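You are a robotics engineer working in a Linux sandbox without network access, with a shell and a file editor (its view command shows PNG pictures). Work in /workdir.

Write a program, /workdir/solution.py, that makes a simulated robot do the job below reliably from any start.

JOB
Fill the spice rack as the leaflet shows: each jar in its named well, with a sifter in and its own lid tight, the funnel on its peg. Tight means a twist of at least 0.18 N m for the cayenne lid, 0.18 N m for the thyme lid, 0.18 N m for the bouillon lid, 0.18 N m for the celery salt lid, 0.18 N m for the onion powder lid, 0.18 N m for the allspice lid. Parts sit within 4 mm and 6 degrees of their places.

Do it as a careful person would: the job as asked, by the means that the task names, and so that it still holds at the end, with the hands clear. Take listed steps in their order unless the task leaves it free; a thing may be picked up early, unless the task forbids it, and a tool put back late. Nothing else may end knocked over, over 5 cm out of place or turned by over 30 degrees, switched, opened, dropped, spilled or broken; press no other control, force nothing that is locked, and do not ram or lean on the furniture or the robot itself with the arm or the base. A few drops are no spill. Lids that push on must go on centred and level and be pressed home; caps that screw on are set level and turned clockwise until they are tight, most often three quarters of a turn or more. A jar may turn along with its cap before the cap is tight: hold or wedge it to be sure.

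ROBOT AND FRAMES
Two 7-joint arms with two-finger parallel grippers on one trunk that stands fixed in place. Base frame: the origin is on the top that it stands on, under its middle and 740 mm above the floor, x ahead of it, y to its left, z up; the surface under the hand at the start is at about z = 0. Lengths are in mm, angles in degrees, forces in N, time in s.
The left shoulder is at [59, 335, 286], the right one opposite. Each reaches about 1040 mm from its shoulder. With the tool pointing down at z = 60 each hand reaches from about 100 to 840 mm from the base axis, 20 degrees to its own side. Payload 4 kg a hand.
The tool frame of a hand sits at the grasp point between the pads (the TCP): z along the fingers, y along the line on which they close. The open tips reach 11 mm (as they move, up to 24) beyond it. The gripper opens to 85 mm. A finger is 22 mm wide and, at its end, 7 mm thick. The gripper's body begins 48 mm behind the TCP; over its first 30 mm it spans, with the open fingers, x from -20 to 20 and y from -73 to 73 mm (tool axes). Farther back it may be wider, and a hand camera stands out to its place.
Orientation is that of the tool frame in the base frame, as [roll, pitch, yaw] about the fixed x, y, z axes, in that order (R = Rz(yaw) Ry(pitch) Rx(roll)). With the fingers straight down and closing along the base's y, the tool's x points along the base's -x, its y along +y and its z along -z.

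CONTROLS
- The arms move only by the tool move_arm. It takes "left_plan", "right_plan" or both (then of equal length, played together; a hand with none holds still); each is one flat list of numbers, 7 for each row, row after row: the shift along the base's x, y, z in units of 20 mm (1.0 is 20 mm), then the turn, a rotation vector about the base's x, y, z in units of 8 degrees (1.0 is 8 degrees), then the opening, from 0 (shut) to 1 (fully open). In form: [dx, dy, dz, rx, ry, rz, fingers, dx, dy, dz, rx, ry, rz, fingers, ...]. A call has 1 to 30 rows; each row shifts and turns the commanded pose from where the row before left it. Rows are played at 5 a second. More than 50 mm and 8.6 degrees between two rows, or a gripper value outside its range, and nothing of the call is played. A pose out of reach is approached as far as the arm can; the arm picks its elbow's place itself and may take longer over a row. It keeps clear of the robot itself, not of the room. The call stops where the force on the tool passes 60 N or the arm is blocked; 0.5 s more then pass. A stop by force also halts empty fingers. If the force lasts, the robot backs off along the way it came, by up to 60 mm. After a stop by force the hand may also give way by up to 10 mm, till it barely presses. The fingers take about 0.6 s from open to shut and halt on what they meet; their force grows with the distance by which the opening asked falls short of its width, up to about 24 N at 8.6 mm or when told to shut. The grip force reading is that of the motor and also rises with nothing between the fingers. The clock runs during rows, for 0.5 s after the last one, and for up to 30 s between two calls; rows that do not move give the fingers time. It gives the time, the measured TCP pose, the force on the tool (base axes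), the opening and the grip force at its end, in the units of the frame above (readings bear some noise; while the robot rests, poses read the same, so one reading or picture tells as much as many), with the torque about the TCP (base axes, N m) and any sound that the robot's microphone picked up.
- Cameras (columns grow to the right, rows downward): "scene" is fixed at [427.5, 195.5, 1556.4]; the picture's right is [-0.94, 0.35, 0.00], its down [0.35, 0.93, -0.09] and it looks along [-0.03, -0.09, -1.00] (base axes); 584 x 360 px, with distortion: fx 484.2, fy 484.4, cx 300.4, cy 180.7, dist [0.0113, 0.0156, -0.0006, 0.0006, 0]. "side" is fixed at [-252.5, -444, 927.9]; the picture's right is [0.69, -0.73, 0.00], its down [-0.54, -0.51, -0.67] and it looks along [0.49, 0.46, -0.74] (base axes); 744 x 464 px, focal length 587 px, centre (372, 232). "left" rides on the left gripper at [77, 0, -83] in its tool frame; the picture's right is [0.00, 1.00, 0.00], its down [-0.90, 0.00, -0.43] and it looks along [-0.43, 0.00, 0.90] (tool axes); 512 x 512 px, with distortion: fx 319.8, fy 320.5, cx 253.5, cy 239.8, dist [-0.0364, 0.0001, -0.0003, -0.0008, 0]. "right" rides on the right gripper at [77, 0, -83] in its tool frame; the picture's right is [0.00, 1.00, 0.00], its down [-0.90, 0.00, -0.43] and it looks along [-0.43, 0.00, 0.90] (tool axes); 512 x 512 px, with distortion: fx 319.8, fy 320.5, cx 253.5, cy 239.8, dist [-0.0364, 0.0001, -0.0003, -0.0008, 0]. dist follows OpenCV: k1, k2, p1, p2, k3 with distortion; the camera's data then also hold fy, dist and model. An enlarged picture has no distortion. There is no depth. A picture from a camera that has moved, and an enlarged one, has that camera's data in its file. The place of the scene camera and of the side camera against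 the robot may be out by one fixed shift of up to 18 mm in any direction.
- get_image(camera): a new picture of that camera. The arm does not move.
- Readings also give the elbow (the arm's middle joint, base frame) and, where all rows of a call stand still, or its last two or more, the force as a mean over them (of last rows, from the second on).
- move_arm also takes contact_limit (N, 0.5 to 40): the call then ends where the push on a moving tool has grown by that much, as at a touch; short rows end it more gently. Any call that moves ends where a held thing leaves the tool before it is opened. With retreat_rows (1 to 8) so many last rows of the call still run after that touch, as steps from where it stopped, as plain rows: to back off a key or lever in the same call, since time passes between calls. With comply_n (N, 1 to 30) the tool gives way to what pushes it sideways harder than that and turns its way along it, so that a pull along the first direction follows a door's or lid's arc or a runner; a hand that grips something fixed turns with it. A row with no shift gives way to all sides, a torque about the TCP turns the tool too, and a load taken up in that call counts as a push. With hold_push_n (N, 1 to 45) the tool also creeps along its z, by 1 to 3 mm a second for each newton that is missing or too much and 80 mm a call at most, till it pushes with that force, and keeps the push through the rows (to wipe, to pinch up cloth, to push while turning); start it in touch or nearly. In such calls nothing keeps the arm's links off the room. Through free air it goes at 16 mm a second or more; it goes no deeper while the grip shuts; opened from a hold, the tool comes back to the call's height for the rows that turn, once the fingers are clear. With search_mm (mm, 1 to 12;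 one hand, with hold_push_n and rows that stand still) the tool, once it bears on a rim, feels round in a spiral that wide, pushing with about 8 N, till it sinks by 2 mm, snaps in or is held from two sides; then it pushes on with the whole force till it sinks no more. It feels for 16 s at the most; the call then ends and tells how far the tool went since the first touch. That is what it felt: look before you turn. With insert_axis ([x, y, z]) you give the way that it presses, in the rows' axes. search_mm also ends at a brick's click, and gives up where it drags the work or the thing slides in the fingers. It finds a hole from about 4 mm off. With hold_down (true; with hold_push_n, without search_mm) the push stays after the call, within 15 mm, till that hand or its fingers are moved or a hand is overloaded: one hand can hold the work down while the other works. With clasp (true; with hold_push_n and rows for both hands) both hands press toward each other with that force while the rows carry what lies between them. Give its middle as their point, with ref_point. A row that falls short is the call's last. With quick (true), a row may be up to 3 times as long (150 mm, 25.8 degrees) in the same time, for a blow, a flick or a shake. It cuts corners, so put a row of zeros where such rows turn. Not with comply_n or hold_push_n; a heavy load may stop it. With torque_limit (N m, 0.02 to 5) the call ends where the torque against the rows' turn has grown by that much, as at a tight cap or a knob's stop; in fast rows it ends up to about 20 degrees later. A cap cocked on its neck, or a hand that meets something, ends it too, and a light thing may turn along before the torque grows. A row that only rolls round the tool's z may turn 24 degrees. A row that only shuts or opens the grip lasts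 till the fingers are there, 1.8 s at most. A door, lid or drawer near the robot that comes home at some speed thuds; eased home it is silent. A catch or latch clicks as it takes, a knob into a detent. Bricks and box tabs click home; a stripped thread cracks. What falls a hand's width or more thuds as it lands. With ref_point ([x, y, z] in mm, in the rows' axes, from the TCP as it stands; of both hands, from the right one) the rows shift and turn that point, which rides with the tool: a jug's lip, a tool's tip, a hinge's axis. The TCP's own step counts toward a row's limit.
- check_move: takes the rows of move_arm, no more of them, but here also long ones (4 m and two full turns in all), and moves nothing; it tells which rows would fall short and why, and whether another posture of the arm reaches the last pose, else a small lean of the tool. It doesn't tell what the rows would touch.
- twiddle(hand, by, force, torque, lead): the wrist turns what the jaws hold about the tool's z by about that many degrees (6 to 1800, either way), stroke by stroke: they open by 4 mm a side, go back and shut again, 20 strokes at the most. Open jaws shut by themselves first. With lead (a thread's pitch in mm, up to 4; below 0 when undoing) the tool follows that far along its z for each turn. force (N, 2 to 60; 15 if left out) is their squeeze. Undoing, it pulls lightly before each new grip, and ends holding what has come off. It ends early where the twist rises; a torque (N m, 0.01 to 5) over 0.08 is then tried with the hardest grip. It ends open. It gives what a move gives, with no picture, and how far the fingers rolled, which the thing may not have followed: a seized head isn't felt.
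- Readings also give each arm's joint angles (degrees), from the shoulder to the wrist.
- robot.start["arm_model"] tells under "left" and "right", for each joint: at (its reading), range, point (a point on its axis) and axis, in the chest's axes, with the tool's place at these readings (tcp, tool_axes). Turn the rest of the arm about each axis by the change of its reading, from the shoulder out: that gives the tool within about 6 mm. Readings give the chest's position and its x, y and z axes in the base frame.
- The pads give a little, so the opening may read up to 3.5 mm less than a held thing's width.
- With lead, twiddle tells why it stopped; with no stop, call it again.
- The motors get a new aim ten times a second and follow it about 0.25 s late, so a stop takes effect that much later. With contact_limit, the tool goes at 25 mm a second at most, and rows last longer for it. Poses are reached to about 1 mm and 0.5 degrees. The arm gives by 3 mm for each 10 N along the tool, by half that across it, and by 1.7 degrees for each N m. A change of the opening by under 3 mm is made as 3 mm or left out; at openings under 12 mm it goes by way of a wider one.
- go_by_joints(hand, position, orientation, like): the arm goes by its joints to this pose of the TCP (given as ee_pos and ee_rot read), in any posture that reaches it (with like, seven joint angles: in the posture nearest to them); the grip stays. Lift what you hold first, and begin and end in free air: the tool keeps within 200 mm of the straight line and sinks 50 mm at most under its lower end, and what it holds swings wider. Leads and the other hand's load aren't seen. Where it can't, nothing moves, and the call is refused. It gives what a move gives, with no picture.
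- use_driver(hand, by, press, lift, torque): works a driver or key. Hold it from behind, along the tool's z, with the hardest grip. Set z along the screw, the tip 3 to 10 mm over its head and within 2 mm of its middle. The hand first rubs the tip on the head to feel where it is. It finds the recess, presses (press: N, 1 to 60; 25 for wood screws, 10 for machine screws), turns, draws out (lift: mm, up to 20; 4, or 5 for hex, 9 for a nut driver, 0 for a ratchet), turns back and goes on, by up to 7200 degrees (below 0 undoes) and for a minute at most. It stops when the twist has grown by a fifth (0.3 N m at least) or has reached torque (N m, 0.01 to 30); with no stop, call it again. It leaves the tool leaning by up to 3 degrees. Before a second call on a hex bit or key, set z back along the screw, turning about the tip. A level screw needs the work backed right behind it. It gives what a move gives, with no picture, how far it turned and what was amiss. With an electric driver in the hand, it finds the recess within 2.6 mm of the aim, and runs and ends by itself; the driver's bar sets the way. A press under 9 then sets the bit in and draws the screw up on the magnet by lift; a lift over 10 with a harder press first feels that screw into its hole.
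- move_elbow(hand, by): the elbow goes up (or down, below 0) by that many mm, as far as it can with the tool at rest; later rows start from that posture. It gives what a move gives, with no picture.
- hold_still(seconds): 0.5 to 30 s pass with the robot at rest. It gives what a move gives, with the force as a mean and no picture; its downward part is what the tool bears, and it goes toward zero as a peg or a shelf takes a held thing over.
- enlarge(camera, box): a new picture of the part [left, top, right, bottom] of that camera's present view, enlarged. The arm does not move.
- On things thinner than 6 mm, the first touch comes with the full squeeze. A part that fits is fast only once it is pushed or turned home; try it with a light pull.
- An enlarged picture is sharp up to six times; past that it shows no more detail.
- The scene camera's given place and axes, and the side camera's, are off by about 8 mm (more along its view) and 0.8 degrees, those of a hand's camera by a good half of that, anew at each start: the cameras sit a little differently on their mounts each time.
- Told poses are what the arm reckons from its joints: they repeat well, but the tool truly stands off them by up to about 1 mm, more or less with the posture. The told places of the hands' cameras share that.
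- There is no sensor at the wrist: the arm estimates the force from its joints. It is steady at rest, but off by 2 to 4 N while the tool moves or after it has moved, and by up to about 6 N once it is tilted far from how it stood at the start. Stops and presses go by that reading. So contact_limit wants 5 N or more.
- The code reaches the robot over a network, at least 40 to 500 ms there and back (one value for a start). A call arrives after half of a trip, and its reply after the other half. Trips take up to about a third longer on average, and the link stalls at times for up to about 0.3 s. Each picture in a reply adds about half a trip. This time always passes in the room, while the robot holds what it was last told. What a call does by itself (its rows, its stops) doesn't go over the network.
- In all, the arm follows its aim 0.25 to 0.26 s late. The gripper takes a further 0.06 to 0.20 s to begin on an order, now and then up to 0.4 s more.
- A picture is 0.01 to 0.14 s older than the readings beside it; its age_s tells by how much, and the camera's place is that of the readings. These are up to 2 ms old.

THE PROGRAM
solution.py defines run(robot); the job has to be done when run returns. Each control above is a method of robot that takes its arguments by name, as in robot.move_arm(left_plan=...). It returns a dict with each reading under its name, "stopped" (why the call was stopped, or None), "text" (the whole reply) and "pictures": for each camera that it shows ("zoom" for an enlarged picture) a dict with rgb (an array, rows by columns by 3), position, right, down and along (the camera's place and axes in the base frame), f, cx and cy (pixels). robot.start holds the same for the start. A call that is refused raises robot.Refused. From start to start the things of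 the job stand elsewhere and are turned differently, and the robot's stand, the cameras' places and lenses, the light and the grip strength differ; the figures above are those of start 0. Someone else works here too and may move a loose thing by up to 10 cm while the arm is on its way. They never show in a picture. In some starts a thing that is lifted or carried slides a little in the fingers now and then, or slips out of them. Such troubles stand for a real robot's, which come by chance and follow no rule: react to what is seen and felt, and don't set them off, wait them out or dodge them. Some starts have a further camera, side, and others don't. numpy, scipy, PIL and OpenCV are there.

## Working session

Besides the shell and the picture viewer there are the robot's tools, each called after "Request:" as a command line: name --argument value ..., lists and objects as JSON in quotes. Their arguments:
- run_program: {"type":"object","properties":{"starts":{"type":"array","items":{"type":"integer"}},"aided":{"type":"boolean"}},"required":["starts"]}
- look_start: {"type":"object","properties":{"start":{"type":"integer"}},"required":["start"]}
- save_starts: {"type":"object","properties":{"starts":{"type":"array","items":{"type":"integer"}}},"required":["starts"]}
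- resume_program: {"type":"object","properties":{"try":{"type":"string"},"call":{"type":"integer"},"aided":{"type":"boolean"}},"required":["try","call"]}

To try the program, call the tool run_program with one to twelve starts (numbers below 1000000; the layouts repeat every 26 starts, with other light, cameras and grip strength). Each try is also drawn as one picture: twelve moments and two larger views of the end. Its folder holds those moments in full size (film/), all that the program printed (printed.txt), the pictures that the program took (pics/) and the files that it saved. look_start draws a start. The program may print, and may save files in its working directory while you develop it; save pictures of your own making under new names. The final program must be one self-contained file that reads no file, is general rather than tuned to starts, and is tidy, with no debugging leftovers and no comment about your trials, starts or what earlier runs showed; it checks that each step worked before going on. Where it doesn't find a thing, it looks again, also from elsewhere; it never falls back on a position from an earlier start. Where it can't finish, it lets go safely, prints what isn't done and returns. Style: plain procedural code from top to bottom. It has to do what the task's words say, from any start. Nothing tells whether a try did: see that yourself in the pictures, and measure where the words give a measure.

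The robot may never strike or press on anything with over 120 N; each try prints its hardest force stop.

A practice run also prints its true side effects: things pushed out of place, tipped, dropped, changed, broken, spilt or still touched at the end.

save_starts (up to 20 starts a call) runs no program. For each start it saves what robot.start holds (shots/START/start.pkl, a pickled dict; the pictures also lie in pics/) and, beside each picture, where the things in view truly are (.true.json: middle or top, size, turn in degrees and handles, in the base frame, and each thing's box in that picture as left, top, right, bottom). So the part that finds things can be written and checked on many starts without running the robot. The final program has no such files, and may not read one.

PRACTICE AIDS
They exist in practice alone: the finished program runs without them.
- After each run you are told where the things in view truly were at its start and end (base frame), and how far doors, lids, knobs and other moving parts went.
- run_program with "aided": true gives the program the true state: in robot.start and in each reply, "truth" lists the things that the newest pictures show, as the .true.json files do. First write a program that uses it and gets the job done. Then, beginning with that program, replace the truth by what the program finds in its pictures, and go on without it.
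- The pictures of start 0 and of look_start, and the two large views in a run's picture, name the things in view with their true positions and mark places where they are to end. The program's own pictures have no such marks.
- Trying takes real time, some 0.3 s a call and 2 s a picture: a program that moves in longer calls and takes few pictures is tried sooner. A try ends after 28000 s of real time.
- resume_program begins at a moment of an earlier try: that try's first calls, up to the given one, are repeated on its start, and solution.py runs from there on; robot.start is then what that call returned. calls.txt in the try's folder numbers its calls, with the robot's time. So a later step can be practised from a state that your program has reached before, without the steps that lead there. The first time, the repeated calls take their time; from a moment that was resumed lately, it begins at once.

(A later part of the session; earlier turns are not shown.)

```bash
cd /workdir; cat src/1_model.py src/2_vision.py
```

```text
"""Fill the spice rack: jars into their wells, sifters in, lids tight, funnel on its peg.

Lengths are in mm and angles in degrees. A place on the table is (x, y, yaw), a tool pose is
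(position, rotation matrix). Everything is found with the two hand cameras.
"""
import itertools

import cv2
import numpy as np
from scipy.optimize import least_squares
from scipy.spatial.transform import Rotation

# ---------------------------------------------------------------------------------------------
# The parts and the robot
# ---------------------------------------------------------------------------------------------

# In the leaflet's order: colour of label and lid, colour of the spice, and the well's middle and
# rim height in the rack's frame (x toward the peg, y toward the high row).
SPICES = {
    "bouillon": ("yellow", "yellow", (38, 48, 62)),
    "thyme": ("green", "olive", (-32, 48, 62)),
    "cayenne": ("red", "red", (-102, 48, 62)),
    "allspice": ("orange", "brown", (38, -30, 30)),
    "onion powder": ("purple", "pale", (-32, -30, 30)),
    "celery salt": ("blue", "pale", (-102, -30, 30)),
}
WELL_HALF, WELL_DEPTH = 22.7, 18
PEG, PEG_RADIUS, PEG_TOP = (108, -30, 12), 8, 52
JAR_HALF, JAR_HEIGHT, SPICE_LEVEL = 22, 82, 74
LABEL_FACE, LABEL_HALF, LABEL_FOOT, LABEL_TOP = 22.2, 18.6, 21, 61
SIFTER_RADIUS, SIFTER_HEIGHT, PLUG_RADIUS, HOLE_RING, HOLE_RADIUS = 18.5, 15, 14.9, 9.2, 2.1
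LID_RADIUS, LID_HEIGHT = 22.3, 21
FUNNEL_RADIUS, FUNNEL_HEIGHT, SPOUT_BORE = 26.3, 50, 4.4

# Each kind as a column: half the side of a square one, the radius of a round one, the height.
SHAPES = {"jar": (JAR_HALF, 0, JAR_HEIGHT), "sifter": (0, SIFTER_RADIUS, SIFTER_HEIGHT),
          "lid": (0, LID_RADIUS, LID_HEIGHT), "funnel": (0, FUNNEL_RADIUS, FUNNEL_HEIGHT)}

# The round kinds as stacks of cones, each with the radius and height of its two ends.
PROFILES = {"sifter": [((PLUG_RADIUS, 0), (PLUG_RADIUS, 7.5)), ((SIFTER_RADIUS, 7.5), (SIFTER_RADIUS, SIFTER_HEIGHT))],
            "lid": [((LID_RADIUS, 0), (LID_RADIUS, LID_HEIGHT))],
            "funnel": [((FUNNEL_RADIUS, 0), (6.6, 27)), ((6.6, 27), (5.6, FUNNEL_HEIGHT))]}

# The pitch of each kind when it lies on its side.
LYING = {"jar": 90, "sifter": 90, "lid": 90, "funnel": 113}

# How each kind is taken: the finger tips' height on it, the opening on the way down, its width there.
GRIPS = {"jar": (50, 62, 44), "sifter": (9, 54, 36.8), "lid": (10.5, 62, 44.7), "funnel": (36, 40, 12.8)}
FIRST_LOOK, LAST_LOOK = 110, 45
LEANS = (-45, -30, -15, 0, 15, 30, 45, 60)

# How each kind is fitted: its seat's height over the jar's foot, how far over the seat it meets
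# the rim, how far over that it is aimed from, and the force in N that presses it home.
FITS = {"jar": (0, WELL_DEPTH, 55, 10), "sifter": (74.5, 7.5, 50, 25), "lid": (76.5, 13, 70, 10), "funnel": (0, 40, 60, 6)}
BELOW = {"sifter": "jar", "lid": "sifter"}
NUDGES = [np.array([[radius * np.cos(angle), radius * np.sin(angle), 0] for angle in np.arange(count) * 2 * np.pi / count])
          for radius, count in ((0, 1), (0, 1), (1.2, 5), (2.3, 8))]

# The lids: their order, the thread, the wrist's turn in one stroke and at least in all, and the twist in N m.
LID_ORDER = ("allspice", "onion powder", "celery salt", "bouillon", "thyme", "cayenne")
THREAD_LEAD, THREAD_DEPTH, STROKE, LEAST_TURN, TORQUE = 3, 5, 100, 240, 0.3

# Colours as (hue range, saturation range) in the plane of log(R/G) and log(G/B), once the
# table's wood has been balanced to WOOD.
WOOD = np.array([191.5, 160.5, 112.0])
COLOURS = {
    "red": ((-15, 28), (0.45, 9)),
    "orange": ((28, 60), (0.72, 9)),
    "yellow": ((64, 100), (0.6, 9)),
    "green": ((112, 175), (0.25, 9)),
    "blue": ((-170, -100), (0.25, 9)),
    "purple": ((-90, -20), (0.25, 9)),
    "olive": ((76, 125), (0.24, 0.7)),
    "brown": ((18, 49), (0.22, 0.7)),
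    "pale": ((45, 125), (0.06, 0.23)),
    "white": ((-181, 181), (0, 0.15)),
}

# How things differ from the wood in log(R/G), log(G/B) and log brightness: each label and spice,
# the sifters and the funnel.
PLAIN_TINTS = {"sifter": (-0.13, -0.26, 0.18), "funnel": (-0.1, -0.22, -0.08)}
TINTS = {
    "bouillon": ((0.13, 0.87, -0.65), (0.06, 0.56, -0.1)),
    "thyme": ((-0.43, 0.21, -0.9), (-0.12, 0.14, -0.4)),
    "cayenne": ((0.8, -0.09, -0.9), (0.74, 0.01, -0.54)),
    "allspice": ((0.6, 0.42, -0.9), (0.16, -0.01, -0.7)),
    "onion powder": ((0.22, -0.6, -0.85), (-0.11, -0.11, 0.24)),
    "celery salt": ((-0.33, -0.69, -0.85), (-0.13, -0.13, 0.13)),
}

HANDS = ("left", "right")
FULL_OPENING = 85
UPPER_ARM, FOREARM, WRIST = 421, 314, 310
CAMERA = (77, 0, -83)

# What is known at the moment: the robot's readings, the cameras' mounts and where things are.
world = {}


def spin(yaw):
    c, s = np.cos(np.radians(yaw)), np.sin(np.radians(yaw))
    return np.array([[c, -s, 0], [s, c, 0], [0, 0, 1]])


def turn(vector):
    return Rotation.from_rotvec(vector, degrees=True).as_matrix()


def wrap(angle, period=360):
    return (angle + period / 2) % period - period / 2


def placed(points, place):
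    """Points of a thing's own frame in the base frame."""
    return np.asarray(points, float) @ spin(place[2]).T + [place[0], place[1], 0]


def grid(*axes):
    return np.stack(np.meshgrid(*axes, indexing="ij"), -1).reshape(-1, len(axes)).astype(float)


def tip_reach(opening):
    """How far the finger tips stand beyond the TCP; they swing forward as they close."""
    return np.sqrt(57.5 ** 2 - (opening / 2 - 5.7) ** 2) - 33


def gripper_boxes(opening):
    """The gripper as boxes (x range, y range, z range) in the tool frame."""
    pad, tip = opening / 2, tip_reach(opening)
    finger = [((-11, 11), (pad, pad + 7), (tip - 8, tip)),
              ((-11, 11), (pad, pad + 14), (tip - 40, tip - 8)),
              ((-15, 15), (pad + 2, pad + 31), (tip - 57, tip - 40)),
              ((-15, 15), (pad + 10, max(pad + 33, 58)), (-55, tip - 57)),
              ((-15, 15), (40, max(pad + 33, 68)), (-85, -55))]
    mirrored = [(x, (-y[1], -y[0]), z) for x, y, z in finger]
    body = [((-20, 20), (-42, 42), (-100, -48)),
            ((-55, -30), (-20, 20), (-120, -82)),
            ((62, 100), (-15, 15), (-116, -83)),
            ((35, 80), (-47, 47), (-168, -137))]
    return finger + mirrored + body


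# ---------------------------------------------------------------------------------------------
# Pictures
# ---------------------------------------------------------------------------------------------

def wood_colour(pictures):
    """The commonest warm colour in these pictures, which is the table's."""
    rgb = np.vstack([p["rgb"][:280:3, ::3].reshape(-1, 3) for p in pictures]).astype(float)
    rgb = rgb[(rgb.max(1) < 250) & (rgb.min(1) > 25)]
    ratios = np.log(rgb[:, :2] / rgb[:, 1:])
    steps = np.array([0.01, 0.015])
    edges = [np.arange(0.03, 0.4, steps[0]), np.arange(0.15, 0.7, steps[1])]
    counts = cv2.GaussianBlur(np.histogramdd(ratios, edges)[0], (0, 0), 1.5)
    i, j = np.unravel_index(counts.argmax(), counts.shape)
    peak = np.array([edges[0][i], edges[1][j]]) + steps / 2
    near = (abs(ratios - peak) < 3.2 * steps).all(1)
    return np.median(rgb[near], 0) if near.any() else WOOD


def mounted(view, mount):
    """The view with its camera moved by mount: a shift and a turn in the camera's own axes."""
    place, axes = view["told"]
    return dict(view, place=place + axes @ mount[:3], axes=axes @ turn(mount[3:]))


def project(view, points):
    q = (np.asarray(points, float) - view["place"]) @ view["axes"]
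    depth = np.maximum(q[..., 2], 0.01)
    x, y = q[..., 0] / depth, q[..., 1] / depth
    k1, k2, p1, p2, k3 = view["dist"]
    r = np.minimum(x * x + y * y, 3)
    gain = 1 + r * (k1 + r * (k2 + r * k3))
    xy = np.clip(x * y, -3, 3)
    u = x * gain + 2 * p1 * xy + p2 * (r + 2 * np.minimum(x * x, 3))
    v = y * gain + 2 * p2 * xy + p1 * (r + 2 * np.minimum(y * y, 3))
    return np.clip(np.stack([u, v], -1) * view["focal"] + view["centre"], -9000, 9000)


def sample(image, pixels):
    """Interpolated values of an image at an array of pixel positions; 0 outside."""
    flat = pixels.reshape(-1, 2).astype(np.float32)
    rows = np.pad(flat, ((0, -len(flat) % 512), (0, 0))).reshape(-1, 512, 2)
    values = cv2.remap(image.astype(np.float32, copy=False), rows, None, cv2.INTER_LINEAR)
    return values.reshape(-1, *image.shape[2:])[:len(flat)].reshape(pixels.shape[:-1] + image.shape[2:])


def in_sight(view, points):
    return sample(view["open"], project(view, points)) > 0.9


def make_view(picture, wood, mount, tool, opening):
    """A hand camera's picture with its geometry, its colour maps and what the fingers leave open."""
    rgb = cv2.GaussianBlur(picture["rgb"].astype(np.float32), (0, 0), 0.7)
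    rgb *= (WOOD / wood).astype(np.float32)
    axes = Rotation.from_matrix(np.array([picture[k] for k in ("right", "down", "along")]).T)
    view = mounted({"rgb": rgb, "told": (np.array(picture["position"], float), axes.as_matrix()),
                    "focal": np.array([picture["f"], picture.get("fy", picture["f"])]),
                    "centre": np.array([picture["cx"], picture["cy"]]),
                    "dist": picture.get("dist", np.zeros(5))}, mount)
    log = np.log(rgb + 12)
    a, b = log[..., 0] - log[..., 1] - 0.02, log[..., 1] - log[..., 2] - 0.07
    hue, saturation = np.degrees(np.arctan2(b, a)), np.hypot(a, b)
    for colour, (hues, saturations) in COLOURS.items():
        view[colour] = (hue > hues[0]) & (hue <= hues[1]) & (saturation >= saturations[0]) & (saturation < saturations[1])
    view["white"] &= rgb[..., 1] > 70
    hidden = np.zeros(rgb.shape[:2], np.uint8)
    for box in gripper_boxes(opening)[:11]:
        corners = project(view, grid(*box) @ tool[1].T + tool[0])
        cv2.fillConvexPoly(hidden, cv2.convexHull(corners.astype(np.int32)), 1)
    hidden[[0, -1]] = hidden[:, [0, -1]] = 1
    view["open"] = cv2.dilate(hidden, np.ones((9, 9), np.uint8)) == 0
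    return view


def table_cells(view, z, step):
    """A level grid at height z under the view, with each cell's pixel."""
    half = min(1.5 * (view["place"][2] - z), 650)
    middle = view["place"][:2] + np.clip(0.8 * view["axes"][:2, 2] * view["place"][2], -300, 300)
    span = np.arange(-half, half, step)
    cells = grid(middle[0] + span, middle[1] + span, [z]).reshape(len(span), len(span), 3)
    return cells, np.vstack([project(view, rows).astype(np.float32) for rows in np.array_split(cells, 16)])


def peaks(score, least, spacing):
    """Indices of the local maxima of a map, best first."""
    smooth = cv2.GaussianBlur(score, (0, 0), 1.0)
    top = cv2.dilate(smooth, np.ones((2 * spacing + 1,) * 2, np.uint8))
    found = []
    for cell in sorted(np.argwhere((smooth >= top) & (score > least)), key=lambda c: -smooth[tuple(c)]):
        if all(abs(cell - other).max() > spacing for other in found):
            found.append(cell)
    return [tuple(cell) for cell in found]


def ring_kernel(inner, outer, step):
    span = np.arange(-int(outer / step), int(outer / step) + 1) * step
    radius = np.hypot(span[:, None], span)
    kernel = ((radius >= inner) & (radius <= outer)).astype(np.float32)
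    return kernel / kernel.sum()


def disc_seeds(view, colour, cells, pixels, radius, step):
    """Middles of level discs of that colour and radius."""
    patch = sample(view[colour] & view["open"], pixels)
    inside = cv2.filter2D(patch, -1, ring_kernel(0, radius, step))
    outside = cv2.filter2D(patch, -1, ring_kernel(radius + 12, radius + 22, step))
    score = np.where(inside > 0.4, inside - 0.7 * outside, 0).astype(np.float32)
    return [cells[cell][:2] for cell in peaks(score, 0.33, int(18 / step))[:14]]


# ---------------------------------------------------------------------------------------------
# Fitting outlines to edges. An outline is an array with a row for each point on it: the point,
# its tangent, a point inside the shape, and the colour change that marks the inside (zeros: any).
# ---------------------------------------------------------------------------------------------

BRIGHTER = np.array([0.2, 0.2, 0.6])
DARKER = np.array([-0.33, -0.33, -0.33])
ANY = np.zeros(3)


def richer(colour):
    hue = np.radians(np.mean(COLOURS[colour][0]))
    return np.array([np.cos(hue), np.sin(hue) - np.cos(hue), -np.sin(hue)])


def outline(points, tangents, inside, cue):
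    return np.stack(np.broadcast_arrays(points, tangents, np.asarray(inside, float), cue), 1)


def segment(start, end, inside, cue, count):
    start, end = np.array(start, float), np.array(end, float)
    points = start + np.linspace(0.12, 0.88, count)[:, None] * (end - start)
    return outline(points, (end - start) / np.linalg.norm(end - start), inside, cue)


def rectangle(middle, half_x, half_y, cue, counts):
    corners = [np.add(middle, (x * half_x, y * half_y, 0)) for x, y in ((-1, -1), (1, -1), (1, 1), (-1, 1))]
    return np.vstack([segment(corners[i], corners[(i + 1) % 4], middle, cue, counts[i % 2]) for i in range(4)])


def arc(radius, z, cue, middle=0, half=180, count=36):
    angles = np.radians(middle + half * (2 * (np.arange(count) + 0.5) / count - 1))
    out = np.stack([np.cos(angles), np.sin(angles), 0 * angles], 1)
    return outline(radius * out + [0, 0, z], np.cross([0, 0, 1], out), (0, 0, z), cue)


def moved(shape, shift):
    return shape + np.outer([1, 0, 1, 0], shift)


def posed(points, pose):
    """Points of a thing's frame at the pose (x, y, z, roll, pitch, yaw)."""
    return points @ (spin(pose[5]) @ turn([pose[3], pose[4], 0])).T + pose[:3]


def standing(place, z=0):
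    return np.array([place[0], place[1], z, 0, 0, place[2]], float)


def cones(kind):
    return [np.vstack([arc(radius, z, ANY, count=20)[:, 0] for radius, z in ends]) for ends in PROFILES[kind]]


def body_points(kind):
    """Points all round a thing, in its own frame."""
    if kind == "jar":
        return grid(*[np.linspace(-JAR_HALF, JAR_HALF, 5)] * 2, np.linspace(0, JAR_HEIGHT, 5))
    return np.vstack(cones(kind))


def middle_of(kind, pose):
    return posed(np.array([0, 0, SHAPES[kind][2] / 2]), pose)


def lowest(kind, pose):
    return posed(body_points(kind), pose)[:, 2].min()


def centred(kind, middle, pitch, yaw):
    """The pose of a thing with its middle at that point."""
    pose = np.array([0, 0, 0, 0, pitch, yaw], float)
    return pose + [*(middle - middle_of(kind, pose)), 0, 0, 0]


def resting(kind, spot, pitch, yaw):
    """The pose of a thing with its middle over a spot on which it rests."""
    pose = centred(kind, spot, pitch, yaw)
    return pose + [0, 0, spot[2] - lowest(kind, pose), 0, 0, 0]


def turned_over(kind, pose):
    return centred(kind, middle_of(kind, pose), wrap(pose[4] + 180), pose[5])


def hiding(view, things):
    """The view without the parts that these things cover."""
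    hidden = np.zeros(view["open"].shape, np.uint8)
    for thing in things:
        pixels = project(view, posed(body_points(thing["kind"]), thing["pose"]))
        cv2.fillConvexPoly(hidden, cv2.convexHull(pixels.astype(np.int32)), 1)
< truncated lines 342-445 >
...5 < area < 190:
                seed = cells[int(round(row)), int(round(column))]
                origins = seed - spins @ middle
                shares = [sample(view[SPICES[s][0]], project(view, origins[:, None] + label_points(s) @ spins.transpose(0, 2, 1))).mean(1)
                          for s in SPICES]
                scores = np.minimum(shares, 0.7).mean(0) / 0.7
                i = scores.argmax()
                if scores[i] > best[0]:
                    best = (scores[i], np.array([*origins[i, :2], yaws[i]]))
    return best


def find_leaflet(views, rack):
    """The middle of the leaflet's foot, with its y pointing to the wall, and a score from 0 to 1."""
    step, best = 5, (0.0, None)
    span = np.arange(-600, 601, step)
    along, across = np.meshgrid(np.arange(-260, 261, step), np.arange(-30, 31, step), indexing="ij")
    parts = [(across >= 10) & (abs(along) < 195), (across <= -10) & (abs(along) < 195),
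             (abs(across) <= 10) & (along > 220), (abs(across) <= 10) & (along < -220)]
    for yaw in rack[2] + np.r_[-40:41:2, 140:221:2]:
        cells = placed(grid(span, span[90:], [0]), (*rack[:2], yaw)).reshape(len(span), -1, 3)[:, 40:115]
        pixels = [project(view, cells) for view in views]
        seen = sum(sample(view["open"], p) for view, p in zip(views, pixels))
        white = sum(sample(view["white"] & view["open"], p) for view, p in zip(views, pixels)) / np.maximum(seen, 0.01)
        other = np.minimum(seen, 1) * (1 - white)
        paper, front, end, other_end = (cv2.filter2D(image, -1, (part / part.sum()).astype(np.float32))
                                        for image, part in zip((white, other, other, other), parts))
        score = (paper * front * (1 + end + other_end) / 3)[70:-70]
        cell = np.unravel_index(score.argmax(), score.shape)
        if score[cell] > best[0]:
            best = (score[cell], np.array([*cells[70:-70][cell][:2], yaw]))
    return best


def peg_outline():
    plate = [(76, -80, 12), (140, -80, 12), (140, 80, 12), (76, 80, 12)]
    return np.vstack([segment(plate[i], plate[i + 1], PEG, ANY, count) for i, count in enumerate((6, 14, 6))]
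                     + [moved(arc(PEG_RADIUS, 0, DARKER, count=16), PEG)])


def lid_outline(camera, colour):
    near = bearing(camera)
    if np.hypot(*camera[:2]) < 1.2 * LID_RADIUS:
        return arc(LID_RADIUS - 0.4, LID_HEIGHT - 0.6, richer(colour))
    half = np.degrees(np.arccos(LID_RADIUS / np.hypot(*camera[:2])))
    return np.vstack([arc(LID_RADIUS - 0.4, LID_HEIGHT - 0.6, richer(colour), near + 180, 180 - half, 26),
                      arc(LID_RADIUS, 0.3, richer(colour), near, half, 20)])


def sifter_outline(camera):
    near = bearing(camera)
    return np.vstack([arc(SIFTER_RADIUS, SIFTER_HEIGHT, BRIGHTER, near + 180, 115, 30),
                      arc(SIFTER_RADIUS, SIFTER_HEIGHT, BRIGHTER, near, 65, 10)])


def hole_middles():
    return np.vstack([(0, 0, SIFTER_HEIGHT), arc(HOLE_RING, SIFTER_HEIGHT, ANY, count=8)[:, 0]])


def holes_outline():
    return np.vstack([moved(arc(HOLE_RADIUS, 0, DARKER, count=8), middle) for middle in hole_middles()])


def funnel_outline():
    return np.vstack([arc(FUNNEL_RADIUS, 1, ANY), arc(SPOUT_BORE, FUNNEL_HEIGHT, DARKER, count=12)])


def faces_toward(camera):
    """Yaws of the jar's four faces, each with how squarely the camera sees its outside."""
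    views = [(yaw, (camera - [0, 0, 41]) @ spin(yaw) - [JAR_HALF, 0, 0]) for yaw in (0, 90, 180, 270)]
    return [(yaw, ray[0] / np.linalg.norm(ray)) for yaw, ray in views]


def jar_outline(camera, cue):
    """The labels' edges: all of those that face the camera, and the tops of the others through the glass."""
    parts = []
    for yaw, facing in faces_toward(camera):
        low, high = (np.array([[LABEL_FACE, y, z] for y in (-LABEL_HALF, LABEL_HALF)]) @ spin(yaw).T
                     for z in (LABEL_FOOT, LABEL_TOP))
        middle = (low + high).mean(0) / 2
        if facing > 0.1:
            parts += [segment(*high, middle, cue, 12), segment(*low, middle, cue, 8)]
            parts += [segment(low[i], high[i], middle, cue, 7) for i in (0, 1)]
        else:
            parts.append(segment(*high, middle, ANY, 8))
    return np.vstack(parts)


def patches(kind, spice, camera, lying):
    """A thing as convex patches of one tint each, in the order in which they hide each other."""
    if kind != "jar":
        return [(points, TINTS[spice][0] if spice else PLAIN_TINTS[kind]) for points in cones(kind)]
    label, filling = np.array(TINTS[spice])
    sheet = grid([LABEL_FACE], [-LABEL_HALF, LABEL_HALF], [LABEL_FOOT, LABEL_TOP])
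    fronts, backs = ([spin(yaw).T for yaw, facing in faces_toward(camera) if side * facing > 0] for side in (1, -1))
    glass = [(grid([-21, 21], [-21, 21], [0, 66]), (-0.02, -0.02, -0.2))] + [(sheet @ face, (-0.05, -0.05, -1.1)) for face in backs]
    contents, labels = grid([-18, 18], [-18, 18], [4, 63]), [(sheet @ face, label) for face in fronts]
    if lying:
        neck = np.vstack([arc(16, z, ANY, count=12)[:, 0] for z in (63, JAR_HEIGHT)])
        lettering = 0.5 * label - (0, 0, 0.6) if SPICES[spice][0] == "yellow" else 0.3 * label - (0.08, 0.15, -0.15)
        return ([(neck, (-0.04, -0.03, -0.25))] + glass + [(contents, 0.9 * filling - (0, 0, 0.35))] + labels
                + [(grid([LABEL_FACE], [-15, 15], [40, 50]) @ face, lettering) for face in fronts])
    return glass + [(contents, 0.55 * filling - (0, 0, 0.65)), (contents[1::2], 0.7 * filling - (0.03, 0.05, 0.2)),
                    (arc(15.5, SPICE_LEVEL, ANY, count=12)[:, 0], filling)] + labels


def paint_sums(view, kind, spice, poses, reach):
    """For each pose, shifted by up to reach steps of 2 mm, what picture and paint have in common and in all."""
    camera, weight = view["place"], np.float32([1, 1, 0.5])
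    corners = np.vstack([posed(body_points(kind), pose) for pose in poses])
    level = corners[:, 2].max() - 8

    def flat(points):
        return camera[:2] + (points - camera)[:, :2] * (camera[2] - level) / (camera[2] - np.minimum(points[:, 2:], level + 8))

    corner, size = flat(corners).min(0) - 6, (np.ptp(flat(corners), axis=0) / 2).astype(int) + 6
    cells = grid(*(corner[i] + 0.5 + 2 * np.arange(-reach, size[i] + reach) for i in (0, 1)), [level])
    pixels = project(view, cells.reshape(*size + 2 * reach, 3))
    seen, log = sample(view["open"], pixels), np.log(sample(view["rgb"], pixels) + 12)
    sums = np.zeros((len(poses), 2, 2 * reach + 1, 2 * reach + 1))
    if seen.mean() < 0.2:
        return sums
    tints = np.dstack([log[..., 0] - log[..., 1] - 0.17, log[..., 1] - log[..., 2] - 0.33,
                       log.mean(2) - np.percentile(log.mean(2)[seen > 0.5], 60)]) * weight * seen[..., None]
    for i, pose in enumerate(poses):
        canvas = np.zeros((*2 * size, 4), np.float32)
        for points, tint in patches(kind, spice, camera_from(view, pose), pose[4] != 0):
            hull = cv2.convexHull((16 * (flat(posed(points, pose)) - corner)[:, ::-1]).astype(np.int32))
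            cv2.fillConvexPoly(canvas, hull, (*np.multiply(tint, weight).tolist(), 1), shift=4)
        canvas = cv2.resize(canvas, None, fx=0.5, fy=0.5, interpolation=cv2.INTER_AREA)
        painted, counts = cv2.GaussianBlur(canvas[..., :3], (0, 0), 0.6), cv2.dilate(canvas[..., 3], np.ones((5, 5)))
        common, of_picture, of_paint = (cv2.matchTemplate(image, template, cv2.TM_CCORR) for image, template in (
            (tints, painted), ((tints ** 2).sum(2), counts), (seen, (painted ** 2).sum(2))))
        sums[i] = common, of_picture + np.maximum(of_paint, 0.7 * (painted ** 2).sum())
    return sums


def match_paint(views, kind, spice, poses, search):
    """Match a painted thing to the pictures near these poses: the best pose and its likeness, about 1 if true."""
    reach = int(search / 2)
    sums = sum(paint_sums(view, kind, spice, poses, reach) for view in views)
    likeness = 2.2 * sums[:, 0] / (sums[:, 1] + 1e-6)
    i, *cell = np.unravel_index(likeness.argmax(), likeness.shape)
    return poses[i] + [*2 * (np.array(cell) - reach), 0, 0, 0, 0], float(likeness.max())


def silhouette(view, kind, pose):
    """The outline of a round thing against what lies behind it."""
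    parts, pieces = cones(kind), []
    hulls = [project(view, posed(points, pose)).astype(np.float32) for points in parts]
    for points, pixels in zip(parts, hulls):
        corners = points[cv2.convexHull(pixels, returnPoints=False)[:, 0]]
        pieces += [segment(start, end, points.mean(0), ANY, int(np.linalg.norm(end - start) / 6) + 1)
                   for start, end in zip(corners, np.roll(corners, 1, 0))]
    shape = np.vstack(pieces)
    depths = [max(cv2.pointPolygonTest(cv2.convexHull(pixels), point.tolist(), True) for pixels in hulls)
              for point in project(view, posed(shape[:, 0], pose))]
    return shape[np.array(depths) < 0.3]


def match_resting(views, kind, spice, spot):
    """The best pose of a thing that rests near a spot, flat or on its side, and how sure that is."""
    ways = [(0, range(0, 90 if kind == "jar" else 1, 9)), (LYING[kind], range(0, 360, 15))] + [(180, [0])] * (kind == "sifter")
    matches = []
    for pitch, yaws in ways:
        pose, _ = match_paint(views, kind, spice, [resting(kind, spot, pitch, yaw) for yaw in yaws], 22)
        nearer = np.r_[middle_of(kind, pose)[:2], spot[2]]
        pose, score = match_paint(views, kind, spice, [resting(kind, nearer, pitch, pose[5] + yaw) for yaw in range(-9, 10, 3)], 6)
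        if kind == "sifter" and pitch % 180 == 0:
            fits = [measure(view, kind, spice, pose, (8, 8, 0, 0, 0, 0), 6)[1] for view in views]
        elif kind != "jar":
            fits = [fit_outline(view, silhouette(view, kind, pose), pose, (2, 2, 1, 0, 4, 4), 2.5, 0.08)[1] for view in views]
        else:
            fits = [score]
        matches.append((pose, (score + np.mean(fits)) / 2))
    return max(matches, key=lambda match: match[1])


def brightness(view, points):
    return np.log(sample(view["rgb"], project(view, points)).mean(-1) + 12)


def match_holes(view, pose, reach):
    """Shift and turn a sifter's pose until its nine holes lie on dark spots; also gives their contrast."""
    span = np.arange(-reach, reach + 0.1, 0.8)
    shifts, best = grid(span, span, [0]), (pose, 0.0)
    between = np.vstack([arc(radius, SIFTER_HEIGHT, ANY, count=8)[:, 0] for radius in (4.6, 14)])
    for yaw in range(0, 45, 6):
        dark, light = (brightness(view, posed(shifts[:, None] + points @ spin(yaw).T, pose))
                       for points in (hole_middles(), between))
        contrast = np.percentile(light, 25, axis=1) - (dark.mean(1) + np.percentile(dark, 75, axis=1)) / 2
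        i = contrast.argmax()
        if contrast[i] > best[1]:
            best = (np.array([*posed(shifts[i], pose), *pose[3:5] @ spin(yaw)[:2, :2], pose[5] + yaw]), contrast[i])
    return best


def measure(view, kind, spice, pose, doubt, reach):
    """A thing's pose from its edges, starting at a pose near it, and the share of them that fit."""
    camera = camera_from(view, pose)
    if kind == "jar":
        pose, _ = fit_outline(view, jar_outline(camera, richer(SPICES[spice][0])), pose, doubt, reach)
        return fit_outline(view, jar_outline(camera, ANY), pose, doubt, 1)
    if kind == "lid":
        return fit_outline(view, lid_outline(camera, SPICES[spice][0]), pose, doubt, reach, 0.08)
    if kind == "funnel":
        return fit_outline(view, funnel_outline(), pose, doubt, reach, 0.035)
    if camera[2] < 0:
        return fit_outline(view, arc(PLUG_RADIUS - 0.8, 0, BRIGHTER), pose, doubt, reach)
    if np.linalg.norm(camera) < 260:
        turned, contrast = match_holes(view, pose, reach)
        if contrast > 0.2:
            return fit_outline(view, holes_outline(), turned, (*doubt[:3], *[max(doubt[3:5])] * 2, 5), 0.8)
    return fit_outline(view, sifter_outline(camera), pose, doubt, reach)


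def hollowness(view, pose):
    """The share of a lid's top that is darker just inside the rim, as its open end is."""
    inside, rim = (brightness(view, posed(arc(radius, LID_HEIGHT, ANY)[:, 0], pose)) for radius in (16.5, 20.8))
    return np.mean(inside < rim - 0.15)


def funnel_contrast(view, pose):
    """The share of a funnel's rim that is darker than the table beside it, if its bore is darker still."""
    inside, outside = (brightness(view, posed(arc(radius, z, ANY)[:, 0], pose)) for radius, z in ((21, 4), (32, 0)))
    bore = brightness(view, posed(np.array([[0, 0, FUNNEL_HEIGHT]]), pose))[0]
    return np.mean(inside < outside - 0.06) * (bore < np.median(inside) - 0.15)


def funnel_seeds(view, cells, pixels, step):
    """Dark dots of the size of the spout's bore, each over a dim disc."""
    patch = np.log(sample(view["rgb"][..., 2].copy(), pixels) + 12)
    dot = cv2.morphologyEx(patch, cv2.MORPH_CLOSE, (ring_kernel(0, 6.5, step) > 0).astype(np.uint8)) - patch
    dot = cv2.filter2D(dot * (sample(view["open"], pixels) > 0.9), -1, ring_kernel(0, 2.5, step))
    score = dot - 4 * cv2.filter2D(dot, -1, ring_kernel(7, 20, step))
    seeds = [cells[cell][:2] for cell in peaks(score, 0.15, int(10 / step))[:60]]
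    return [seed for seed in seeds if funnel_contrast(view, standing((*seed, 0))) > 0.5]


def recognise(view, kind, spice, place, yaws):
    """The pose of a thing that stands on the table near a place, and how sure that is, about 1 at best."""
    if kind == "jar":
        return match_paint([view], kind, spice, [standing((*place[:2], yaw)) for yaw in yaws], 22)
    pose, fit = measure(view, kind, spice, standing((*place[:2], 0)), (8, 8, 0, 0, 0, 0), 3 if kind == "funnel" else 6)
    _, radius, height = SHAPES[kind]
    if kind == "funnel":
        likeness = funnel_contrast(view, pose)
    else:
        likeness = share(view, SPICES[spice][0] if spice else "white", posed(arc(0.82 * radius, height, ANY)[:, 0], pose))
    return pose, fit * min(likeness / 0.75, 1)


def find_things(view):
    """All that looks like one of the loose things in this view, each with its score."""
    step = 2.0
    high, low = (table_cells(view, z, step) for z in (SPICE_LEVEL, 16))
    seeds = {("sifter", None): disc_seeds(view, "white", *low, SIFTER_RADIUS, step),
             ("funnel", None): funnel_seeds(view, *table_cells(view, FUNNEL_HEIGHT, step), step)}
    for spice, (colour, filling, _) in SPICES.items():
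        seeds["jar", spice] = disc_seeds(view, filling, *high, 17, step)
        seeds["lid", spice] = disc_seeds(view, colour, *low, LID_RADIUS, step)
    found = []
    for (kind, spice), places in seeds.items():
        for place in places:
            pose, score = recognise(view, kind, spice, place, np.arange(0, 90, 9))
            if score > 0.55:
                found.append({"kind": kind, "spice": spice, "pose": pose, "score": score, "camera": view["place"]})
    return found
```

```bash
cd /workdir; cat src/3_motion.py
```

```text
# ---------------------------------------------------------------------------------------------
# Keeping clear. A solid is a rounded rectangle drawn out along its z: (middle, axes, half sizes,
# corner radius). A stance is (x, y, z, azimuth of the camera, lean about the closing line).
# ---------------------------------------------------------------------------------------------

def heading(azimuth, lean):
    return spin(azimuth) @ np.diag([1.0, -1, -1]) @ turn([0, lean, 0])


def tool_at(stance):
    return np.asarray(stance[:3], float), heading(stance[3], stance[4])


def backed(stance, distance):
    """The stance drawn back along the tool's own axis."""
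    return np.asarray(stance, float) - [*(distance * heading(stance[3], stance[4])[:, 2]), 0, 0]


def raised(stance, height):
    return np.asarray(stance, float) + [0, 0, height, 0, 0]


def block(place, xs, ys, zs, radius=0):
    low, high = np.array([xs, ys, zs], float).T
    return placed((low + high) / 2, place), spin(place[2]), (high - low) / 2, radius


def rod(start, end, radius):
    start, end = np.array(start, float), np.array(end, float)
    axes = np.linalg.svd([end - start])[2][::-1].T
    return (start + end) / 2, axes, np.array([0, 0, np.linalg.norm(end - start) / 2]), radius


def distances(points, solid):
    middle, axes, half, radius = solid
    q = abs((points - middle) @ axes) - half
    flat = np.hypot(*np.maximum(q[..., :2], 0).T).T + np.minimum(q[..., :2].max(-1), 0) - radius
    return np.hypot(np.maximum(flat, 0), np.maximum(q[..., 2], 0)) + np.minimum(np.maximum(flat, q[..., 2]), 0)


def thing_solid(thing):
    pose = thing["pose"]
    half, radius, height = SHAPES[thing["kind"]]
    return middle_of(thing["kind"], pose), spin(pose[5]) @ turn([0, pose[4], 0]), np.array([half, half, height / 2]), radius


def rack_solids(rack):
    return [block(rack, (-140, 140), (-80, 80), (0, PEG[2])), block(rack, (-140, 76), (-80, 3), (0, 30)),
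            block(rack, (-140, 76), (3, 80), (0, 62)), block(rack, (PEG[0],) * 2, (PEG[1],) * 2, (0, PEG_TOP), 6)]


def leaflet_solids(leaflet):
    """The leaning sheet with its prop."""
    axes = spin(leaflet[2]) @ turn([62, 0, 0])
    sheet = placed([0, 0, 0], leaflet) + axes @ [0, 150, -15], axes, np.array([215, 155, 20]), 0
    return [sheet, block(leaflet, (-215, 215), (110, 200), (0, 200))]


def wall():
    return block(world["leaflet"], (-2000, 2000), (215, 600), (0, 1500))


def shoulder(hand):
    return np.array([60.0, 332 if hand == "left" else -332, 286])


MAST = rod((-12, 0, 105), (-200, 0, 850), 19)
TABLE = block((0, 0, 0), (-2000, 2000), (-2000, 2000), (-500, 0))


def fixtures():
    """What stays where it is: the camera mast, the arms' columns, the rack, the leaflet and the next work places."""
    solids = [block((0, 0, 0), (-116, 73), (-30, 30), (80, 110)), rod((0, 0, 0), (0, 0, 50), 50),
              rod((0, 0, 0), (0, 0, 100), 35), MAST]
    solids += [rod(shoulder(hand) * [1, 1, 0], shoulder(hand) + [0, 0, 50], 52) for hand in HANDS]
    if world["rack"] is not None:
        solids += rack_solids(world["rack"]) + leaflet_solids(world["leaflet"]) + [wall()]
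        solids += [block((*world["rack"][:2], world["leaflet"][2]), xs, (-2000, 2000), (0, 285)) for xs in ((-2000, -610), (610, 2000))]
    return solids


def arm_solids(hand):
    position, axes = tool(hand)
    elbow, wrist = reading(hand, "elbow"), position - WRIST * axes[:, 2]
    return [rod(shoulder(hand), elbow, 60), rod(elbow, wrist, 55), rod(wrist, position + 25 * axes[:, 2], 100)]


def obstacles(apart_from=None):
    return fixtures() + [thing_solid(thing) for thing in world["things"] if not thing["hand"] and thing is not apart_from]


def box_points(box, spacing):
    return grid(*(np.linspace(low, high, int(np.ceil((high - low) / spacing)) + 1) for low, high in box))


def hand_points(opening, thing=None):
    """Points all over the hand, and over a thing that it holds, in the tool frame."""
    boxes = gripper_boxes(opening)
    points = [box_points(box, 12) for box in boxes[:10]] + [box_points(box, 24) for box in boxes[10:]]
    points += [arc(40 if z > -170 else 55, z, ANY, count=12)[:, 0] for z in range(-100, -WRIST - 50, -35)]
    if thing:
        offset, lean = thing["grip"]
        points.append(body_points(thing["kind"]) @ heading(0, lean) + offset)
    return np.vstack(points)


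def clearance(stances, points, solids):
    """The least distance from the hand's points to any solid in each of these stances."""
    cloud = np.array([points @ axes.T + position for position, axes in map(tool_at, stances)])
    middles = (cloud.max(1) + cloud.min(1)) / 2
    spread = np.linalg.norm(cloud - middles[:, None], axis=2).max(1)
    least = np.full(len(cloud), 60.0)
    for solid in solids:
        near = distances(middles, solid) - spread < least
        if near.any():
            least[near] = np.minimum(least[near], distances(cloud[near], solid).min(1))
    return least


def around_shoulder(hand, radius, around, height, turned=0):
    """An upright stance; around counts outward from straight ahead."""
    around *= 1 if hand == "left" else -1
    return np.array([*(shoulder(hand) + spin(around) @ [radius, 0, 0])[:2], height, around + turned, 0])


def wrist_from_shoulder(hand, stance):
    return backed(stance, WRIST)[:3] - shoulder(hand)


def wrist_turn(hand, stance):
    """The camera's azimuth against the direction from the shoulder to the wrist."""
    return wrap(stance[3] - bearing(wrist_from_shoulder(hand, stance)))


def arm_angles(wrist):
    """The upper arm's tilt from upright and the elbow's bend, with the elbow straight over the arm."""
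    span = np.linalg.norm(wrist)
    at_shoulder = np.arccos((UPPER_ARM ** 2 + span ** 2 - FOREARM ** 2) / (2 * UPPER_ARM * span))
    bend = np.arccos((span ** 2 - UPPER_ARM ** 2 - FOREARM ** 2) / (2 * UPPER_ARM * FOREARM))
    return np.degrees([np.arccos(wrist[2] / span) - at_shoulder, bend])


def arm_allows(hand, stance, margin=0):
    """Whether the wrist is neither too near the shoulder nor too far, with the arm clear of the mast."""
    wrist = wrist_from_shoulder(hand, stance)
    if not 244 + 2 * margin < np.linalg.norm(wrist) < 728 - margin:
        return False
    elbow = spin(bearing(wrist)) @ turn([0, arm_angles(wrist)[0], 0]) @ [0, 0, UPPER_ARM]
    return distances(shoulder(hand) + np.linspace([elbow / 2, elbow], [elbow, wrist], 8), MAST).min() > 55 + margin


def in_reach(hand, stance):
    wrist = wrist_from_shoulder(hand, stance)
    return (np.hypot(*wrist[:2]) > 130 and abs(bearing(wrist)) < 155 and abs(wrist_turn(hand, stance)) <= 150
            and arm_allows(hand, stance, 6))


# ---------------------------------------------------------------------------------------------
# Moving
# ---------------------------------------------------------------------------------------------

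def other_hand(hand):
    return HANDS[1 - HANDS.index(hand)]


def call(control, **arguments):
    try:
        reply = getattr(world["robot"], control)(**arguments)
    except world["robot"].Refused as refusal:
        return {"stopped": f"refused: {refusal}"}
    world["readings"].update(reply)
    return reply


def reading(hand, name):
    return np.array(world["readings"][hand + "_" + name], float)


def tool(hand):
    return reading(hand, "ee_pos"), Rotation.from_euler("xyz", reading(hand, "ee_rot"), degrees=True).as_matrix()


def stance_of(hand):
    position, axes = tool(hand)
    return np.array([*position, bearing(axes[:, 1]) + 90, np.degrees(np.arctan2(axes[2, 0], -axes[2, 2]))])


def turn_now(hand):
    """The wrist's present turn, counted the way that its last joint is wound."""
    joint = reading(hand, "joint angles")[6] * (-1 if hand == "left" else 1)
    return joint + wrap(wrist_turn(hand, stance_of(hand)) - joint)


def rows_through(hand, poses, opening):
    rows, (position, axes) = [], tool(hand)
    for next_position, next_axes in poses:
        rotation = Rotation.from_matrix(next_axes @ axes.T).as_rotvec(degrees=True)
        count = int(max(np.linalg.norm(next_position - position) / 49.5, np.linalg.norm(rotation) / 8.5)) + 1
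        rows += [[*(next_position - position) / 20 / count, *rotation / 8 / count, opening / FULL_OPENING]] * count
        position, axes = next_position, next_axes
    return np.array(rows)


def play(hand, stances, **options):
    """Take the tool through these stances; gives why it stopped short, or None."""
    rows = rows_through(hand, map(tool_at, stances), world["opening"][hand])
    for first in range(0, len(rows), 30):
        stopped = call("move_arm", **{hand + "_plan": rows[first:first + 30].ravel().tolist()}, **options)["stopped"]
        if stopped:
            return stopped
    return None


def line(start, end, step=45):
    start, end = np.array(start, float), np.array(end, float)
    end[3] = start[3] + wrap(end[3] - start[3])
    count = int(max(np.linalg.norm((end - start)[:3]) / step, np.hypot(*(end - start)[3:]) / 8)) + 1
    return list(np.linspace(start, end, count + 1)[1:])


def slide(hand, stance, step=45, **options):
    """Go straight to a stance nearby."""
    return play(hand, line(stance_of(hand), stance, step), **options)


def set_fingers(hand, opening):
    world["opening"][hand] = opening
    call("move_arm", **{hand + "_plan": [0, 0, 0, 0, 0, 0, opening / FULL_OPENING]})


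def square_elbow(hand):
    """Bring the elbow back over the arm if it has wandered off and the empty hand has room to sway."""
    stance, side = stance_of(hand), -1 if hand == "left" else 1
    drift = abs(reading(hand, "joint angles")[2])
    if drift < 25 or held(hand) or not in_reach(hand, stance):
        return
    if world["rack"] is not None and distances(stance[:3], wall()) < 2.5 * drift:
        return
    if clearance([stance], hand_points(FULL_OPENING), obstacles() + arm_solids(other_hand(hand)))[0] < 45:
        return
    wrist = wrist_from_shoulder(hand, stance)
    lift, bend = arm_angles(wrist)
    joints = np.round([side * bearing(wrist), lift, 0, bend, 0, 180 - lift - bend, side * wrist_turn(hand, stance)], 1)
    call("go_by_joints", hand=hand, position=stance[:3].tolist(), orientation=reading(hand, "ee_rot").tolist(), like=joints.tolist())


def swing(hand, start, end, first_turn, draw_in):
    """Stances along which the wrist swings round the shoulder, drawn in by so much on the way."""
    ends = []
    for stance, turned in ((start, first_turn), (end, wrist_turn(hand, end))):
        wrist = wrist_from_shoulder(hand, stance)
        ends.append([np.hypot(*wrist[:2]), bearing(wrist), wrist[2], turned, stance[4]])
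    shares = np.linspace(0, 1, 81)
    radius, around, height, turned, lean = np.linspace(*ends, len(shares)).T
    around = np.interp(shares, (draw_in / 1500, 1 - draw_in / 1500), around[[0, -1]])
    least = np.sqrt(np.maximum(265 ** 2 - height ** 2, 140 ** 2))
    radius -= np.clip(radius - least, 0, draw_in * np.minimum(1.5 * np.sin(np.pi * shares), 1))
    wrists = shoulder(hand) + np.stack([radius * np.cos(np.radians(around)), radius * np.sin(np.radians(around)), height], 1)
    fine = np.array([backed(s, -WRIST) for s in np.column_stack([wrists, around + turned, lean])])
    steps = np.diff(fine, axis=0)
    effort = np.r_[0, np.cumsum(np.maximum(np.linalg.norm(steps[:, :3], axis=1) / 47, np.hypot(*steps[:, 3:].T) / 8.1))]
    marks = np.linspace(0, effort[-1], int(effort[-1]) + 2)[1:]
    return list(np.array([np.interp(marks, effort, column) for column in fine.T]).T)


def passable(hand, stances, points, solids, room):
    return all(arm_allows(hand, s) for s in stances) and clearance(stances, points, solids).min() >= room


def way_up(hand, stance, level, points, solids):
    """Where the hand gets clear to from a stance on rising to a level: along its axis, straight up or aslant."""
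    if stance[2] >= level:
        return stance
    room = min(clearance([stance], points, solids)[0] - 2, 8)
    axis = heading(*stance[3:])[:, 2]
    inward = bearing(-wrist_from_shoulder(hand, stance))
    slants = [spin(inward + turned) @ [0.6, 0, 1] for turned in (0, 45, -45, 90, -90, 135, -135, 180)]
    for direction in [axis / axis[2], np.array([0, 0, 1])] + slants:
        top = stance + [*direction * (level - stance[2]), 0, 0]
        if passable(hand, line(stance, top, 12), points, solids, room) and clearance([top], points, solids)[0] > 25:
            return top
    return None


def hop(hand, start, goal, first_turn, points, solids):
    """Stances that lead up from the start, across and down to the goal, as low as may be; or None."""
    for level in (0, 110, 170, 240, 320, 420):
        up, down = (way_up(hand, stance, level, points, solids) for stance in (start, goal))
        if up is None or down is None:
            continue
        room = np.clip(clearance([up, down], points, solids).min() - 2, 15, 30)
        for draw_in in (0, 120, 300):
            across = swing(hand, up, down, first_turn + wrap(wrist_turn(hand, up) - first_turn), draw_in)
            if passable(hand, across, points, solids, room):
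                return line(start, up) * (up is not start) + across + line(down, goal) * (down is not goal)
    return None


def route(hand, goal):
    """Stances that lead to the goal well clear of everything known, if need be round the mast; or None."""
    start = stance_of(hand)
    points = hand_points(max(world["opening"][hand], reading(hand, "grip_width")), held(hand))
    solids = obstacles() + arm_solids(other_hand(hand)) + [TABLE]
    if clearance([goal], points, solids)[0] < 0:
        return None
    stances = hop(hand, start, goal, turn_now(hand), points, solids)
    for radius, around in ((260, -150), (420, -150), (260, -60)):
        via = around_shoulder(hand, radius, around, 260)
        if not stances and in_reach(hand, via) and clearance([via], points, solids)[0] > 30:
            first = hop(hand, start, via, turn_now(hand), points, solids)
            second = first and hop(hand, via, goal, 0, points, solids)
            stances = second and first + second
    return stances


def travel(hand, goal):
    """Go to a stance anywhere, in stages so that the elbow can't wander far; tells whether the tool got there."""
    stances = route(hand, np.asarray(goal, float))
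    if stances is None:
        return False
    swung = np.array([bearing(wrist_from_shoulder(hand, stance)) for stance in stances])
    stages = np.flatnonzero(np.diff(abs(swung - swung[0]) // 45)) + 1
    for stage in np.split(np.array(stances), [] if held(hand) else stages):
        stopped = play(hand, stage)
        if stopped:
            break
        square_elbow(hand)
    miss = stance_of(hand) - goal
    return np.linalg.norm(miss[:3]) < 6 and abs(wrap(miss[3:])).max() < 3


def held(hand):
    return next((thing for thing in world["things"] if thing["hand"] == hand), None)
```

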